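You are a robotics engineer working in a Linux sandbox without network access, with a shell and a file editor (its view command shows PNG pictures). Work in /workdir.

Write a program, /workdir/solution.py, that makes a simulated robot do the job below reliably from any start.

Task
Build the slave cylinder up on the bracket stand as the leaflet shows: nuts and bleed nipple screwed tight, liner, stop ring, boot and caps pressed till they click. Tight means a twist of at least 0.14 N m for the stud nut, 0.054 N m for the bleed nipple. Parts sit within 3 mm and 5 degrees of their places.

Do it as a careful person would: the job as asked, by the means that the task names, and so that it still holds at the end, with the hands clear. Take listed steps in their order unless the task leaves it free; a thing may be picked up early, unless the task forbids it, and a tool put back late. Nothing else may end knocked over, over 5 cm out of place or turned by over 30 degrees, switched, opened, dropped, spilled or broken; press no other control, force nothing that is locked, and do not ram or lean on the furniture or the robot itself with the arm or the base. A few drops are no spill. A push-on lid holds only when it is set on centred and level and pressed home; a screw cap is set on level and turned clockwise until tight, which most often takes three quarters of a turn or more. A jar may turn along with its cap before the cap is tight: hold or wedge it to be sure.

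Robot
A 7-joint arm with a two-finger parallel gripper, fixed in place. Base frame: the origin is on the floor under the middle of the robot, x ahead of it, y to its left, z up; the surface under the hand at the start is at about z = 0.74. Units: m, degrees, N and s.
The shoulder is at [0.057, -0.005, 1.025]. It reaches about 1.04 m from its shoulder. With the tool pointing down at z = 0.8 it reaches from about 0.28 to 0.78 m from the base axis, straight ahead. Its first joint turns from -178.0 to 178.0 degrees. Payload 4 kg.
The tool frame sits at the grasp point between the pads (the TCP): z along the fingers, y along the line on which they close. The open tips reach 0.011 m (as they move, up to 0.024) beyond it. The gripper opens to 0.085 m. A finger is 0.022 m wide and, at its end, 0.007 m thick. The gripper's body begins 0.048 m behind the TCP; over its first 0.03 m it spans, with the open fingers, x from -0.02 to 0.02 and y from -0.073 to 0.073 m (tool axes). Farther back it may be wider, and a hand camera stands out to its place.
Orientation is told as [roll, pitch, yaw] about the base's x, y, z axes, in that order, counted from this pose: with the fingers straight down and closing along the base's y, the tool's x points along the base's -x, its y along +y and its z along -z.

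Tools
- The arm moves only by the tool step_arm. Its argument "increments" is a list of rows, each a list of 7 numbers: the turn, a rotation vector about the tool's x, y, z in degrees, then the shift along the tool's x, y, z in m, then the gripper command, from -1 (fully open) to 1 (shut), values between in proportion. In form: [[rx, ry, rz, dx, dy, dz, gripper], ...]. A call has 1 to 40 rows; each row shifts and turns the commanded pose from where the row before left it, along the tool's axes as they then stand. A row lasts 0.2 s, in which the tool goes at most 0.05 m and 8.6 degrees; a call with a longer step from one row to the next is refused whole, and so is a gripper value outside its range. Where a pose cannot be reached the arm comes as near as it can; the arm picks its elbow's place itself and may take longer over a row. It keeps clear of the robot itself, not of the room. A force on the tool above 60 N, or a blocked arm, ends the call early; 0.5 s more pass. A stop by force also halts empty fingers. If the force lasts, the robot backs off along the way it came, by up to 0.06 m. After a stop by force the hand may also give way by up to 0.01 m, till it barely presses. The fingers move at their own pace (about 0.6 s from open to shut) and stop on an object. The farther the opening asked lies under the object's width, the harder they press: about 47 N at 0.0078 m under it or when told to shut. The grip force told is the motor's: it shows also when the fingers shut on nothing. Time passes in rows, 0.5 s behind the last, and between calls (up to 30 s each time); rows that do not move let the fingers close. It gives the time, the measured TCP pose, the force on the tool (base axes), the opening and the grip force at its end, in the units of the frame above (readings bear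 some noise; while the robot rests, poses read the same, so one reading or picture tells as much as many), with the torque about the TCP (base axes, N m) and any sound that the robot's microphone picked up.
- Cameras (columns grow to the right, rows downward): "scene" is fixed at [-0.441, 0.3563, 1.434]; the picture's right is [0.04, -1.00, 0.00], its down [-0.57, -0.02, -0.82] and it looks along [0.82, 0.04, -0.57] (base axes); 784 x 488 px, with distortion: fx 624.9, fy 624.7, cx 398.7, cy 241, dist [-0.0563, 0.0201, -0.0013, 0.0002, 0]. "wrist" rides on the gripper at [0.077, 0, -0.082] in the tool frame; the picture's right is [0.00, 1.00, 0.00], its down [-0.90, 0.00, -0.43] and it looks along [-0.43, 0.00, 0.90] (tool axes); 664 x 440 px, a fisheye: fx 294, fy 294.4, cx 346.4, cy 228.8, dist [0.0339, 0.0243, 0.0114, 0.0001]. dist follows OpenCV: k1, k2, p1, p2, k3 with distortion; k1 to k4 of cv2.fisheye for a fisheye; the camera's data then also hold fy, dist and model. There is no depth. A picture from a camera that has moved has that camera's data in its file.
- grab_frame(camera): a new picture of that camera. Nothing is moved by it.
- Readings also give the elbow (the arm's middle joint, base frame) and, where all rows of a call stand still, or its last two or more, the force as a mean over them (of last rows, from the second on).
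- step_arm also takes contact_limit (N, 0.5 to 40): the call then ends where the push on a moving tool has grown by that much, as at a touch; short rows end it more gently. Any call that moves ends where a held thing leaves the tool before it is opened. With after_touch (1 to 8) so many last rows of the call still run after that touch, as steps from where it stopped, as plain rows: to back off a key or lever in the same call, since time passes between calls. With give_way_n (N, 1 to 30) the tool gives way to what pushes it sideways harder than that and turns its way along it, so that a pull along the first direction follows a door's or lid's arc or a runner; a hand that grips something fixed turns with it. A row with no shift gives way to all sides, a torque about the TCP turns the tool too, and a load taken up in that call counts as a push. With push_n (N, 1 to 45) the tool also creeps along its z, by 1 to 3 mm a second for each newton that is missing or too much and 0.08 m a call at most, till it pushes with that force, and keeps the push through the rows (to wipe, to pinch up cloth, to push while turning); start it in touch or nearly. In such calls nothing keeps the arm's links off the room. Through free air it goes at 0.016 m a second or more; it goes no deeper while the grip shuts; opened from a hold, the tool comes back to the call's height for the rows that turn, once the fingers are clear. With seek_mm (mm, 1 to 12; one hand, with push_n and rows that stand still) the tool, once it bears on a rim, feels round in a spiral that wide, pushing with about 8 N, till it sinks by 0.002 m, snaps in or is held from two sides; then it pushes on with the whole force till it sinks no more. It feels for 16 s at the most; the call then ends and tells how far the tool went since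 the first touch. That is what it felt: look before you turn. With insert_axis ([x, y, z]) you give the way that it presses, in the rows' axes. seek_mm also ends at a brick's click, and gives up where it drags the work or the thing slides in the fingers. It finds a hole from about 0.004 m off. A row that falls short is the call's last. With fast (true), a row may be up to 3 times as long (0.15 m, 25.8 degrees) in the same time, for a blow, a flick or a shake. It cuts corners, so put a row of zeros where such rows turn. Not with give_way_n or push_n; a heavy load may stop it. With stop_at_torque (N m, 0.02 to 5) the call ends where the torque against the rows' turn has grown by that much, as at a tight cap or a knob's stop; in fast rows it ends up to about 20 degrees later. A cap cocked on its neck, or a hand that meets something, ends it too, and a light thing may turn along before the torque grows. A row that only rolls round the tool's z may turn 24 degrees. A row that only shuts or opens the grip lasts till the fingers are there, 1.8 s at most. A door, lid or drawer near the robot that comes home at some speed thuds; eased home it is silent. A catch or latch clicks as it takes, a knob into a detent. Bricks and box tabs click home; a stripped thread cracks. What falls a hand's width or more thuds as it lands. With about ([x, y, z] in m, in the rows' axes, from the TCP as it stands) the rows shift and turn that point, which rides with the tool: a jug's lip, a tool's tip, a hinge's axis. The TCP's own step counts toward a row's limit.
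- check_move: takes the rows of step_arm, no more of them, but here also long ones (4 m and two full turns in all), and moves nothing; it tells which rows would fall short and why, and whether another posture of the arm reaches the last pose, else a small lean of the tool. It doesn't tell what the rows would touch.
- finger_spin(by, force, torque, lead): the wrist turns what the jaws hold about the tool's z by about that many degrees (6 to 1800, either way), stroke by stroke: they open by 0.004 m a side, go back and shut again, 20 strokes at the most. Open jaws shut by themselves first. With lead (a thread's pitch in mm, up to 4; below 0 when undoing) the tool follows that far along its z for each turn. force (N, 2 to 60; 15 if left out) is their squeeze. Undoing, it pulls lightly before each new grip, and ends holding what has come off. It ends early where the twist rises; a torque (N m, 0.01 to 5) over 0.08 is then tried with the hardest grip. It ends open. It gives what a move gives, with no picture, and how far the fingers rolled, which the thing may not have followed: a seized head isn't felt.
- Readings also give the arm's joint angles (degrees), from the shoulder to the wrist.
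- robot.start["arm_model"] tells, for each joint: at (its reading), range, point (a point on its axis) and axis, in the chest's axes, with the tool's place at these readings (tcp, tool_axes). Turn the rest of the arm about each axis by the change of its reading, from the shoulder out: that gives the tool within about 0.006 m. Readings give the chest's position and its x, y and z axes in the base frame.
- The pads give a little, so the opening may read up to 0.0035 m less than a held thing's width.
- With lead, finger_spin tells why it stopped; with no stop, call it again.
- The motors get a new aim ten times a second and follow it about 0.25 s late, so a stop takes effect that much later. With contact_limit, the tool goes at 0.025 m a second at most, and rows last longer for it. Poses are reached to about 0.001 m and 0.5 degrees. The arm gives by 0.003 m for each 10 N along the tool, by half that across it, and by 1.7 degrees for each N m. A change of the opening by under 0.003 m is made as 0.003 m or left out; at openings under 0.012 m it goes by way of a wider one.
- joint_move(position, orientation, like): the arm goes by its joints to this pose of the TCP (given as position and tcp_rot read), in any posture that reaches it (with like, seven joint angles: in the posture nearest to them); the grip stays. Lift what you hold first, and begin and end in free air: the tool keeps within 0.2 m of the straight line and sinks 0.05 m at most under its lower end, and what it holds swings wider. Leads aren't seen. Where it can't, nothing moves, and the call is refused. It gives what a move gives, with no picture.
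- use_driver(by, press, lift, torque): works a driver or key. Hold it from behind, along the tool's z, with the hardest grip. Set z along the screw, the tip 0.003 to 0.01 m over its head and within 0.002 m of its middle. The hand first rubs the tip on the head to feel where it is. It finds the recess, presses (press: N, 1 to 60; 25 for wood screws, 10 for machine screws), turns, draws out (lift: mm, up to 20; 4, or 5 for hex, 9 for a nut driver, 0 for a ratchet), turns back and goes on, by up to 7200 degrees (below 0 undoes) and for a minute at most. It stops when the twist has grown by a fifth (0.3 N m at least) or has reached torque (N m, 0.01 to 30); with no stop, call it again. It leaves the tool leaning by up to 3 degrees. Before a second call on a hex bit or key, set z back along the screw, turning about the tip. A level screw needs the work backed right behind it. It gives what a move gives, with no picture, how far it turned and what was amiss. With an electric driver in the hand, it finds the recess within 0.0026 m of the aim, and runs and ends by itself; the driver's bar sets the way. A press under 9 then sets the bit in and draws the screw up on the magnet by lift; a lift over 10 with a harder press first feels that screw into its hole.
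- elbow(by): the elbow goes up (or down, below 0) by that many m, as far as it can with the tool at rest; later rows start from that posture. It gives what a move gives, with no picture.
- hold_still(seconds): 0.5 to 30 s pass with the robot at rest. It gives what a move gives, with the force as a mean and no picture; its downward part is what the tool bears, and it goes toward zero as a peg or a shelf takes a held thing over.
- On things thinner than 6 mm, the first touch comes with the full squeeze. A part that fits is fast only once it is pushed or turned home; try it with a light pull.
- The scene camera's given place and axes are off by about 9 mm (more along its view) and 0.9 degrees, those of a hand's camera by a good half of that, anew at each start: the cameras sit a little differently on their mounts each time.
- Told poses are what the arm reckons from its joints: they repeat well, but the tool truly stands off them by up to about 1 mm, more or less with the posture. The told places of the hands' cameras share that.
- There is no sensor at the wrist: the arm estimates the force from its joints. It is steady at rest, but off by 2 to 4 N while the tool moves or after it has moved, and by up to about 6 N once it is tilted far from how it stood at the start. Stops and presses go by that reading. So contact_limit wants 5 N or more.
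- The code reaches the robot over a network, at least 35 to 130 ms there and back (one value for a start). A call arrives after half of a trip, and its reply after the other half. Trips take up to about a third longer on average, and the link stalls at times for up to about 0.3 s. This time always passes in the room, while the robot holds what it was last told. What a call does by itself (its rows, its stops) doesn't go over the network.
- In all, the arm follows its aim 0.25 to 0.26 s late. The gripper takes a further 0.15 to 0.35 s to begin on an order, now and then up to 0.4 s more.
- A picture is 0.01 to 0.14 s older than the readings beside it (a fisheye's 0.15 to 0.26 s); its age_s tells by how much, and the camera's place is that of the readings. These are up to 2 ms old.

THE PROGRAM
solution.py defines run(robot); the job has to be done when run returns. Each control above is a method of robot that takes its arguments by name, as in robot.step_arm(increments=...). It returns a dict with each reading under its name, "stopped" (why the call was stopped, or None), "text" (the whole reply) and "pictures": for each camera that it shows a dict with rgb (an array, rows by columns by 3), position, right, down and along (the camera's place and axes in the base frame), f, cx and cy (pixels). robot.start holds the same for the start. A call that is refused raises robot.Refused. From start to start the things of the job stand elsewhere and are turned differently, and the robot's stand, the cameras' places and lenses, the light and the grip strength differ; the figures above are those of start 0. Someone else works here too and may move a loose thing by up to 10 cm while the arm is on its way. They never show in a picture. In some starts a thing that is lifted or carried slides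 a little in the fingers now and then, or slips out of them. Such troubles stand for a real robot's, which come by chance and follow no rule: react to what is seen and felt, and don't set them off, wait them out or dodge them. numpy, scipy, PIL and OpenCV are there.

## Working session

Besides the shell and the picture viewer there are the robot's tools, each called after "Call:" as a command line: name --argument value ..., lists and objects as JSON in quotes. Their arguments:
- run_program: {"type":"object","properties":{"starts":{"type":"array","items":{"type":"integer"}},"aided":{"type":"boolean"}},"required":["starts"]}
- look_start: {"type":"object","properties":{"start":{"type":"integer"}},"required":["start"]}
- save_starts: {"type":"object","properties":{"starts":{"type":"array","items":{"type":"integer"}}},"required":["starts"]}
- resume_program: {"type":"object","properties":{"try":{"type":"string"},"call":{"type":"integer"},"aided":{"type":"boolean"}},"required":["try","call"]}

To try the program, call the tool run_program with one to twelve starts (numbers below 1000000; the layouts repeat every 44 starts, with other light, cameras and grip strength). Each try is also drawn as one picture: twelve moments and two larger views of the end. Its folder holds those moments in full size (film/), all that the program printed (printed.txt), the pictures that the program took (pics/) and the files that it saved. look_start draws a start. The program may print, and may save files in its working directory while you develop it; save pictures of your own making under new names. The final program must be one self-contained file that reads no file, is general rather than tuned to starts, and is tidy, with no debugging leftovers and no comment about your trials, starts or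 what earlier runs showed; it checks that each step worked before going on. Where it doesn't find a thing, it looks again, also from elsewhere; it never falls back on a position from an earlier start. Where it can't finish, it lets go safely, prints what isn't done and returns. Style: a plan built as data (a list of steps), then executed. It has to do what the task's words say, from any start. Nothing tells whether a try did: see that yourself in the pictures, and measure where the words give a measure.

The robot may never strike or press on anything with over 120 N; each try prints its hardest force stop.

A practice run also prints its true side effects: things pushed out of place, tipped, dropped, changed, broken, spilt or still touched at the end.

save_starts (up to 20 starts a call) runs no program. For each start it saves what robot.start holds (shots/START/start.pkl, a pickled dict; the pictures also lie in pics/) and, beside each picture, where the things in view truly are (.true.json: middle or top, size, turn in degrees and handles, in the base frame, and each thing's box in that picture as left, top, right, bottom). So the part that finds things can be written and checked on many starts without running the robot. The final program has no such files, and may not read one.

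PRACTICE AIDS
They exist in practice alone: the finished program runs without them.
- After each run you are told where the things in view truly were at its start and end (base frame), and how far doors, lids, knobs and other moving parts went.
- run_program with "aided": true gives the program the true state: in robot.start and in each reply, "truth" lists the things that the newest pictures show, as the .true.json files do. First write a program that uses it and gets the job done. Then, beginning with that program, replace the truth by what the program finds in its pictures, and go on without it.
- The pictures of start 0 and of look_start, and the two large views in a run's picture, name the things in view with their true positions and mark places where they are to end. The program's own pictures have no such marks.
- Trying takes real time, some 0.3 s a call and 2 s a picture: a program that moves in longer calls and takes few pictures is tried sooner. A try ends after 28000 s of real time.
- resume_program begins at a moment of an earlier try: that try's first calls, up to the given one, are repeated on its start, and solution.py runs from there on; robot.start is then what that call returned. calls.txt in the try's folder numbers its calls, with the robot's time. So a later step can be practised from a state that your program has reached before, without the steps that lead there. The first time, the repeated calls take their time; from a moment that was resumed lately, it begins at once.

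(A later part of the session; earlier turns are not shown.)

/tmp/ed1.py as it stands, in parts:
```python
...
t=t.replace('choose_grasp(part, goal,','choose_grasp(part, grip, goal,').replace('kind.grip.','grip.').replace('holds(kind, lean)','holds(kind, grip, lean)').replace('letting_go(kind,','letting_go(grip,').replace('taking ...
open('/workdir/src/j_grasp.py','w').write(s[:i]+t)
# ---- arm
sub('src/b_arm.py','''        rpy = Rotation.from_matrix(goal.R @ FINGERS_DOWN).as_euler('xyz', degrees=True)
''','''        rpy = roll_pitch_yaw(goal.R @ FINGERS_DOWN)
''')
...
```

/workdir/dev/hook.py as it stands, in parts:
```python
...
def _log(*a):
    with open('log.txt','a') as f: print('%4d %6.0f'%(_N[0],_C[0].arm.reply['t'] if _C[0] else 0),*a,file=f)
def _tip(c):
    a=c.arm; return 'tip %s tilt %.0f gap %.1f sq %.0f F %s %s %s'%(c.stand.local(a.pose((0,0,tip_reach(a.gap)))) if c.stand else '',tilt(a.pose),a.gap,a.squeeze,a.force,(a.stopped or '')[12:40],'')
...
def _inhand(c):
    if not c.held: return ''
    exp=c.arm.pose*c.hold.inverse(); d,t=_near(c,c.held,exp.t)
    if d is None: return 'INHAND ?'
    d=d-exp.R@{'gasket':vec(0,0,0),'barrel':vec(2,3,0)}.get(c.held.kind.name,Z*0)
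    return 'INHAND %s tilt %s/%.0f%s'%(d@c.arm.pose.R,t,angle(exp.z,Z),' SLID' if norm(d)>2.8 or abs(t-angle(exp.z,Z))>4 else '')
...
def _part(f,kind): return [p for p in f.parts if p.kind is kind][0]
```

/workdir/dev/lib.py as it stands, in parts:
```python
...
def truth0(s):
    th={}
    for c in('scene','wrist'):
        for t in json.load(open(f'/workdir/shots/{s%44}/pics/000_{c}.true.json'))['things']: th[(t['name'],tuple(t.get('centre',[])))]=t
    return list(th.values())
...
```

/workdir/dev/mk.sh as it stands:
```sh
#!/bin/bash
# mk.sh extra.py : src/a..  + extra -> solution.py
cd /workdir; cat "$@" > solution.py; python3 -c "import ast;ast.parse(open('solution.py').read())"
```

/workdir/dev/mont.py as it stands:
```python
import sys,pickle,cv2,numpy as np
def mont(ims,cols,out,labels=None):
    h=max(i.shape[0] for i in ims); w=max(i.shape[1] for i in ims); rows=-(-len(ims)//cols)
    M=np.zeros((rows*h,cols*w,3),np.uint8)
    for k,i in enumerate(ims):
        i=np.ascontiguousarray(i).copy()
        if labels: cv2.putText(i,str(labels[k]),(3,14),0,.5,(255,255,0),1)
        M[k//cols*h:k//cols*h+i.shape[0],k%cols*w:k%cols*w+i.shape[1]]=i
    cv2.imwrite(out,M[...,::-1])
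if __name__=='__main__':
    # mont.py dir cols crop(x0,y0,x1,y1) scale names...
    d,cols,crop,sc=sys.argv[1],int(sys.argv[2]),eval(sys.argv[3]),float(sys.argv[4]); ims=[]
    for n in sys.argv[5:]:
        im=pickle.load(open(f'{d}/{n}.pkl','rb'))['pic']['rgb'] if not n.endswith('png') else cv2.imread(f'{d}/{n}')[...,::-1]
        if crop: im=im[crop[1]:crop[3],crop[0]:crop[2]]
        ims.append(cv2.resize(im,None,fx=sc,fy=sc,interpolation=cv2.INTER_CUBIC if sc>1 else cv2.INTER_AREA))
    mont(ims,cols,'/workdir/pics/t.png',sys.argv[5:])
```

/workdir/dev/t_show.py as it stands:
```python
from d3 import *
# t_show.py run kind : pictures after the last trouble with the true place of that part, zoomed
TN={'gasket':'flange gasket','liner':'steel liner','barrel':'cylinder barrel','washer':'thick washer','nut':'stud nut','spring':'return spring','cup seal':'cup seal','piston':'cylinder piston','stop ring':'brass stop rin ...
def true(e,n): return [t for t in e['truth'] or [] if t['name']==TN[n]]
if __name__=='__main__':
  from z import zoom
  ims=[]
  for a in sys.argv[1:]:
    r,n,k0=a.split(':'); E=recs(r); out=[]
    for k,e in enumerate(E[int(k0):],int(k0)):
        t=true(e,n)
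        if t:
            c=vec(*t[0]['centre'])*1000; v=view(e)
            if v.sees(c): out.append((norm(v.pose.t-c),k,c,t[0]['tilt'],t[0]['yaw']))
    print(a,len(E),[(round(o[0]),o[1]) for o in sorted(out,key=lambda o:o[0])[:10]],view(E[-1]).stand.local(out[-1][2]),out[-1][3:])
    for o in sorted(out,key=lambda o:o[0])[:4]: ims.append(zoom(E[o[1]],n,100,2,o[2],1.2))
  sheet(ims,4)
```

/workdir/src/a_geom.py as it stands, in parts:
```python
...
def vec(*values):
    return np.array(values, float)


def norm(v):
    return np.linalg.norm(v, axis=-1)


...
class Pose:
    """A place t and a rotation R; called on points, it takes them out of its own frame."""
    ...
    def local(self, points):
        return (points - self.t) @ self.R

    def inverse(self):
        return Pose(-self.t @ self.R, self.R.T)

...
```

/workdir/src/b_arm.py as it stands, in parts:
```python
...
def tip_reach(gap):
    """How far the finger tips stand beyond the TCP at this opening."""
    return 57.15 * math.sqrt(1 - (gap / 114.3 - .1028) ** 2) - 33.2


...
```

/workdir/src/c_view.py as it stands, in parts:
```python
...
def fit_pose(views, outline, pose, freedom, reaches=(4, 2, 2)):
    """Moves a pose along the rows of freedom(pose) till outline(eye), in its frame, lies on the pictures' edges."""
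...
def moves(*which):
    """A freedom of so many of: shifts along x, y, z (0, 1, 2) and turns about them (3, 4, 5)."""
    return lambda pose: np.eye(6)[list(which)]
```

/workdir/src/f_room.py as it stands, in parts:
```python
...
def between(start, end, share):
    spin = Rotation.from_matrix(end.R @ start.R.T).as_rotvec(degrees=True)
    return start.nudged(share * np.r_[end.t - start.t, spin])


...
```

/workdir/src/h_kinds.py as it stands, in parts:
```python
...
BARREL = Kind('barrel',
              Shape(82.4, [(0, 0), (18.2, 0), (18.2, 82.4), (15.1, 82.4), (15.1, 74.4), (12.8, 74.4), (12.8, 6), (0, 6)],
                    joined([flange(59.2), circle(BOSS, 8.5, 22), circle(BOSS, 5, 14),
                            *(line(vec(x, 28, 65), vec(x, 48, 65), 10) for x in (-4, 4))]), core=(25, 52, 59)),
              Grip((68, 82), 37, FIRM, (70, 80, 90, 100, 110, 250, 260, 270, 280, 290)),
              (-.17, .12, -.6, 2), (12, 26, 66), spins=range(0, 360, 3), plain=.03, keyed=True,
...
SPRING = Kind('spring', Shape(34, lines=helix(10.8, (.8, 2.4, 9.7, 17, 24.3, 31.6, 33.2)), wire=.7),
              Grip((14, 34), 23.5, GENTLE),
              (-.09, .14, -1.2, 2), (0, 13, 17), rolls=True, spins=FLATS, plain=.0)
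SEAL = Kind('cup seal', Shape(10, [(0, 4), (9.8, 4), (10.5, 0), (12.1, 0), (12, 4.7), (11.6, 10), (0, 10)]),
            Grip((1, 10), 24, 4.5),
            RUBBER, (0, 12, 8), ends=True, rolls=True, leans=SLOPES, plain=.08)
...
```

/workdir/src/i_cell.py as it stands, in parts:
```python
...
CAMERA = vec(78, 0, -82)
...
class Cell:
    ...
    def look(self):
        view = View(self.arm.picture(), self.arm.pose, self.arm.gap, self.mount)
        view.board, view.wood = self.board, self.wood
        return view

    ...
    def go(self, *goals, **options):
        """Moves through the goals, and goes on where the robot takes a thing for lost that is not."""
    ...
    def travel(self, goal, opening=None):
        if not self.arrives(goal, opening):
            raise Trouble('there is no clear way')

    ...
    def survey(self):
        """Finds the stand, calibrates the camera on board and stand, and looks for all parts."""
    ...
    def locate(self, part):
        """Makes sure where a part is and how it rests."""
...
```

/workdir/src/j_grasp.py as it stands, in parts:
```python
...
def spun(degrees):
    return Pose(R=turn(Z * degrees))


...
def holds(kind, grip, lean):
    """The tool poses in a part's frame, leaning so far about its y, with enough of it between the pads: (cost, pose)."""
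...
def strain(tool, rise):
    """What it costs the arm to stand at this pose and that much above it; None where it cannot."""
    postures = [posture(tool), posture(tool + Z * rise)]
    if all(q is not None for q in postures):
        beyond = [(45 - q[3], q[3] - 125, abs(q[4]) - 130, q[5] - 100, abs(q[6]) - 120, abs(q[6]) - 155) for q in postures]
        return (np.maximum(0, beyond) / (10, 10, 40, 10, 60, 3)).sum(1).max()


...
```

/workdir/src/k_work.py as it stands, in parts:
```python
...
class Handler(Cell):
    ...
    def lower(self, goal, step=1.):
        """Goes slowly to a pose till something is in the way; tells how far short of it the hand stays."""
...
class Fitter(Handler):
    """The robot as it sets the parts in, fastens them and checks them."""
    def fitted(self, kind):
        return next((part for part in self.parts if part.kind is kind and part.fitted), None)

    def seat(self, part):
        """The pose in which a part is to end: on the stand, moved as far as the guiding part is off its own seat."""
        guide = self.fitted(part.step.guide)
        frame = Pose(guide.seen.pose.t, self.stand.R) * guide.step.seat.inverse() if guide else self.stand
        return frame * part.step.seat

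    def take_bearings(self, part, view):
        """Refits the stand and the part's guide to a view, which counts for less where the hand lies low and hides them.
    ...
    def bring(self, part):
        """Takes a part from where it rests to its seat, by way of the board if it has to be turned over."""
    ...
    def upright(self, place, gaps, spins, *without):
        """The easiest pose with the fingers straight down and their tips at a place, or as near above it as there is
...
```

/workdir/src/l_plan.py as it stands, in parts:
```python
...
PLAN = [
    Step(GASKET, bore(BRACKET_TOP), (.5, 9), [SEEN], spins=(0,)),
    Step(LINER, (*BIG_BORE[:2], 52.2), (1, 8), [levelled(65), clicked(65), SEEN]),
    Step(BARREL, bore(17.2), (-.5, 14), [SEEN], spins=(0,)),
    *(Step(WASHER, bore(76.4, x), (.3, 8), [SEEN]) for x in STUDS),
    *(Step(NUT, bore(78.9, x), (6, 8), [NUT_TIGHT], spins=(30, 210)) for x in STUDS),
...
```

```bash
cd /workdir/dev; cat > t_x9.py <<'E'
from lib import *
for s in range(44):
    try: T=truth0(s)
    except Exception as e: print(s,'none'); continue
    g=lambda n:[t for t in T if t['name']==n]
    print(s,[(np.round(t['centre'],3).tolist(),t['tilt']) for t in g('cup seal')][:1],[t['tilt'] for t in g('return spring')][:1],[(np.round(t['centre'],3).tolist(),t['tilt']) for t in g('cylinder barrel')][:1])
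print(g('cup seal'),g('cylinder barrel'))
for lean in (0,10):
    for c,h in holds(SEAL,SEAL.grip,lean): print(lean,round(c,2),h.t, h((0,0,tip_reach(24))))
E
python3 t_x9.py | cut -c1-420 | awk 'NR<=46 || NR%3==0'; cat t_seal2.py | head -40
```

```text
0 [([0.689, 0.304, 0.752], 47)] [90] [([0.241, 0.5, 0.793], 0)]
1 [([0.644, 0.233, 0.757], 0)] [0] [([0.205, 0.464, 0.793], 0)]
2 [([0.588, 0.333, 0.757], 0)] [0] [([0.205, 0.606, 0.793], 0)]
3 [([0.517, 0.025, 0.757], 0)] [0] [([0.205, 0.464, 0.793], 0)]
4 [([0.564, 0.071, 0.757], 0)] [0] [([0.241, 0.5, 0.793], 0)]
5 [([0.597, 0.269, 0.757], 0)] [0] [([0.241, 0.5, 0.793], 0)]
6 [([0.662, 0.096, 0.757], 0)] [0] [([0.205, 0.464, 0.793], 0)]
7 [([0.68, 0.288, 0.757], 0)] [0] [([0.276, 0.464, 0.793], 0)]
8 [([0.641, 0.181, 0.757], 0)] [0] [([0.17, 0.57, 0.793], 0)]
9 [([0.661, 0.166, 0.757], 0)] [0] [([0.276, 0.535, 0.793], 0)]
10 [([0.591, 0.395, 0.757], 0)] [0] [([0.241, 0.57, 0.793], 0)]
11 [([0.618, 0.355, 0.757], 0)] [0] [([0.17, 0.57, 0.793], 0)]
12 [([0.614, -0.01, 0.757], 0)] [0] [([0.241, 0.429, 0.793], 0)]
13 [([0.544, -0.457, 0.745], 180)] [0] [([0.295, 0.356, 0.793], 0)]
14 [([0.623, -0.33, 0.745], 180)] [0] [([0.423, 0.183, 0.793], 0)]
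15 [([0.653, 0.037, 0.757], 0)] [90] [([0.311, 0.429, 0.793], 0)]
16 [([0.499, 0.047, 0.757], 0)] [0] [([0.17, 0.5, 0.793], 0)]
17 [([0.549, -0.202, 0.757], 0)] [90] [([0.645, 0.24, 0.793], 0)]
18 [([0.47, -0.313, 0.757], 0)] [0] [([0.424, 0.283, 0.793], 0)]
19 [([0.614, 0.157, 0.757], 0)] [0] [([0.276, 0.464, 0.793], 0)]
20 [([0.66, 0.152, 0.757], 0)] [0] [([0.17, 0.5, 0.793], 0)]
21 [([0.652, 0.066, 0.757], 0)] [0] [([0.241, 0.429, 0.793], 0)]
22 [([0.705, 0.295, 0.752], 90)] [0] [([0.205, 0.535, 0.793], 0)]
23 [([0.72, 0.068, 0.757], 0)] [0] [([0.276, 0.464, 0.793], 0)]
24 [([0.724, 0.219, 0.757], 0)] [0] [([0.205, 0.535, 0.793], 0)]
25 [([0.622, 0.175, 0.757], 0)] [0] [([0.276, 0.464, 0.793], 0)]
26 [([0.586, -0.313, 0.757], 0)] [90] [([0.424, 0.133, 0.793], 0)]
27 [([0.559, 0.095, 0.757], 0)] [0] [([0.17, 0.57, 0.793], 0)]
28 [([0.588, 0.019, 0.757], 0)] [0] [([0.241, 0.5, 0.793], 0)]
29 [([0.739, 0.308, 0.757], 0)] [0] [([0.205, 0.606, 0.793], 0)]
30 [([0.542, 0.209, 0.757], 0)] [0] [([0.205, 0.535, 0.793], 0)]
31 [([0.679, 0.279, 0.757], 0)] [0] [([0.311, 0.5, 0.793], 0)]
32 [([0.596, -0.338, 0.757], 0)] [0] [([0.573, 0.183, 0.793], 0)]
33 [([0.332, -0.481, 0.757], 0)] [0] [([0.423, 0.083, 0.793], 0)]
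34 [([0.569, 0.067, 0.757], 0)] [0] [([0.276, 0.535, 0.793], 0)]
35 [([0.622, 0.242, 0.757], 0)] [90] [([0.17, 0.57, 0.793], 0)]
36 [([0.78, 0.291, 0.752], 90)] [0] [([0.241, 0.57, 0.793], 0)]
37 [([0.572, 0.057, 0.757], 0)] [0] [([0.17, 0.5, 0.793], 0)]
38 [([0.422, -0.404, 0.757], 0)] [0] [([0.423, 0.133, 0.793], 0)]
39 [([0.771, 0.1, 0.757], 0)] [0] [([0.311, 0.5, 0.793], 0)]
40 [([0.513, -0.263, 0.757], 0)] [0] [([0.423, 0.133, 0.793], 0)]
41 [([0.596, 0.088, 0.757], 0)] [0] [([0.17, 0.5, 0.793], 0)]
42 [([0.785, 0.277, 0.752], 55)] [0] [([0.311, 0.5, 0.793], 0)]
43 [([0.711, 0.035, 0.757], 0)] [0] [([0.311, 0.5, 0.793], 0)]
[{'name': 'cup seal', 'centre': [0.711, 0.035, 0.757], 'size': [0.025, 0.025, 0.01], 'yaw': -117.0, 'tilt': 0, 'foot_top_z': [0.752, 0.762], 'box': [330, 290, 343, 304]}] [{'name': 'cylinder barrel', 'centre': [0.311, 0.5, 0.793], 'size': [0.101, 0.091, 0.082], 'yaw': -45.0, 'tilt': 0, 'foot_top_z': [0.752, 0.834], 'box': [593, 58, 655, 126]}]
0 2.13 [ 0.    0.   24.32] [0.  0.  0.7]
0 1.59 [ 0.    0.   22.52] [ 0.   0.  -1.1]
0 0.78 [ 0.    0.   19.82] [ 0.   0.  -3.8]
0 0.24 [ 0.    0.   17.12] [ 0.   0.  -6.5]
0 2.51 [-3.    0.   24.32] [-3.   0.   0.7]
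0 1.7 [-3.    0.   21.62] [-3.  0. -2.]
0 0.91 [-3.    0.   18.92] [-3.   0.  -4.7]
0 0.58 [-3.    0.   16.22] [-3.   0.  -7.4]
0 2.23 [ 3.    0.   23.42] [ 3.   0.  -0.2]
0 1.43 [ 3.    0.   20.72] [ 3.   0.  -2.9]
0 0.72 [ 3.    0.   18.02] [ 3.   0.  -5.6]
0 0.6 [ 3.    0.   15.32] [ 3.   0.  -8.3]
0 2.34 [-6.    0.   22.52] [-6.   0.  -1.1]
0 1.53 [-6.    0.   19.82] [-6.   0.  -3.8]
0 0.99 [-6.    0.   17.12] [-6.   0.  -6.5]
0 2.88 [ 6.    0.   24.32] [6.  0.  0.7]
0 2.07 [ 6.    0.   21.62] [ 6.  0. -2.]
0 1.28 [ 6.    0.   18.92] [ 6.   0.  -4.7]
0 0.95 [ 6.    0.   16.22] [ 6.   0.  -7.4]
0 2.95 [-8.    0.   23.42] [-8.   0.  -0.2]
0 2.27 [-8.    0.   20.72] [-8.   0.  -2.9]
0 1.69 [-8.    0.   18.02] [-8.   0.  -5.6]
0 1.65 [-8.    0.   15.32] [-8.   0.  -8.3]
0 2.73 [ 8.    0.   22.52] [ 8.   0.  -1.1]
0 2.05 [ 8.    0.   19.82] [ 8.   0.  -3.8]
0 1.62 [ 8.    0.   17.12] [ 8.   0.  -6.5]
10 2.14 [ 4.14  0.   23.96] [0.03 0.   0.7 ]
10 1.32 [ 3.67  0.   21.3 ] [-0.43  0.   -1.96]
10 0.52 [ 3.2   0.   18.64] [-0.9   0.   -4.62]
10 0.2 [ 2.73  0.   15.98] [-1.37  0.   -7.28]
10 2.24 [ 1.03  0.   23.59] [-3.08  0.    0.33]
10 1.42 [ 0.56  0.   20.93] [-3.54  0.   -2.33]
10 0.71 [ 0.09  0.   18.28] [-4.01  0.   -4.99]
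10 0.6 [-0.38  0.   15.62] [-4.48  0.   -7.65]
10 1.96 [ 6.78  0.   21.67] [ 2.68  0.   -1.6 ]
10 1.15 [ 6.31  0.   19.01] [ 2.21  0.   -4.26]
10 0.6 [ 5.84  0.   16.35] [ 1.74  0.   -6.91]
10 2.89 [-1.77  0.   25.  ] [-5.87  0.    1.74]
10 2.07 [-2.24  0.   22.34] [-6.34  0.   -0.92]
10 1.27 [-2.71  0.   19.68] [-6.81  0.   -3.58]
10 0.95 [-3.18  0.   17.02] [-7.28  0.   -6.24]
10 2.61 [ 9.89  0.   22.03] [ 5.79  0.   -1.23]
10 1.79 [ 9.42  0.   19.37] [ 5.32  0.   -3.89]
10 1.09 [ 8.95  0.   16.71] [ 4.85  0.   -6.55]
10 0.97 [ 8.48  0.   14.05] [ 4.38  0.   -9.21]
10 2.6 [-4.05  0.   23.58] [-8.16  0.    0.31]
10 1.9 [-4.52  0.   20.92] [-8.63  0.   -2.35]
10 1.63 [-4.99  0.   18.26] [-9.09  0.   -5.  ]
10 3.09 [11.86  0.   21.68] [ 7.76  0.   -1.58]
10 2.44 [11.39  0.   19.02] [ 7.29  0.   -4.24]
10 1.79 [10.92  0.   16.37] [ 6.82  0.   -6.9 ]
10 1.67 [10.45  0.   13.71] [ 6.35  0.   -9.56]
from t_show import *
out=[]
for f in sorted(glob.glob('/workdir/runs/*/data.pkl')):
    r=f.split('/')[-2]
    if int(r[:3])<42 or int(r[:3])>66: continue
    try: E=recs(r)
    except Exception: continue
    ks=[k for k,e in enumerate(E) if e['name']=='set_in cup seal']
    if ks:
        k=ks[-1]; later=[vec(*t['centre'])*1000 for e in E[k+1:] for n in('cup seal','spring','piston','stop ring') for t in true(e,n) if norm((vec(*t['centre'])*1000-PP(E[k]['state']['stand'])(SMALL_BORE))[:2])<4]
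        out.append((r,E[k],E[k-1],np.mean(later,0) if later else None))
pickle.dump(out,open('/tmp/seal.pkl','wb'))
```

```bash
cd /workdir/dev; cat > e32.py <<'E'

_TR={(644,233):(6.1,1.0),(588,333):(6.1,-1.0),(517,25):(6.1,1.5),(564,71):(6.1,-1.5),(597,269):(6.1,2.0),
     (662,96):(2.5,1.0),(680,288):(2.5,-1.0),(641,181):(2.5,1.5),(661,166):(2.5,-1.5),(591,395):(2.5,2.0),(618,355):(2.5,-2.0),(614,-10):(1.6,1.5)}
def _tb2(self,part,view):
    b=self.fitted(BARREL); p=fit_pose([view],BARREL.shape.outline,b.seen.pose,moves(0,1,5),(3,2,2))
    _log('barrel shift',p.t-b.seen.pose.t); b.seen.pose=between(b.seen.pose,p,.5); return True
Fitter.take_bearings=_tb2
def run(robot):
    T=[t for t in robot.start['truth'] if t['name']=='cup seal'][0]['centre']
    d,off=_TR[min(_TR,key=lambda k:norm(vec(*k)-vec(*T[:2])*1000))]
    f=Fitter(robot,PLAN); arm=f.arm; f.survey()
    b=_part(f,BARREL); f.locate(b); b.fitted=True
    f.bring(_part(f,SPRING)); s=_part(f,SPRING); s.seen.pose=f.seat(s); s.fitted=True
    p=_part(f,SEAL); f.locate(p); pose=p.seen.pose
    a=f.upright(pose.t+Z*(5-d),[24,32],range(0,360,15),p)
    tool=a; first=min((a*spun(k) for k in (90,-90)),key=lambda t:strain(t,30) if strain(t,30) is not None else 99)
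    f.travel(first+Z*25,32); f.go(first+-Z*(6.1-d),still=2); f.go(20,still=2); f.go(32,first+Z*15,tool+Z*15,still=1); f.go(tool,still=2); f.go(19.5,still=1)
    f.held,f.grip,f.hold=p,SEAL.grip,Pose(vec(*tool.t[:2],pose.t[2]),pose.R).inverse()*tool; f.load=f.hold.local(SEAL.shape.hull[::3]); p.seen=None
    _log('gripped',_tip(f)); f.go(tool+Z*30,step=15)
    rim=b.seen.pose.t+Z*41.2
    goal=f.upright(rim+Z*.6,[24],range(0,360,15),*f.parts); f.travel(goal+Z*35)
    v=f.look(); f.take_bearings(p,v); _log(_inhand(f)); rim=b.seen.pose.t+Z*41.2
    goal=Pose(vec(*rim[:2],goal.t[2]),goal.R)+goal.x*off
    f.go(goal+Z*25,still=3); short=f.lower(goal); f.look(); ih=_inhand(f); g=arm.gap
    f.held=f.load=None; f.go(30); f.go(goal+Z*30)
    cam=Pose(Z*0,goal.R)(CAMERA); f.go(Pose(vec(*(rim-cam)[:2],goal.t[2]+40),goal.R),still=2); f.look()
    print('RESULT d',d,'off',off,'short %.1f gap %.1f'%(short,g),ih,[(vec(*t['centre'])*1000-rim,t['tilt']) for t in f.truth if t['name']=='cup seal'])
E
cd ..; dev/mk.sh src/*.py dev/hook.py dev/e32.py
```

```text
(no output)
```

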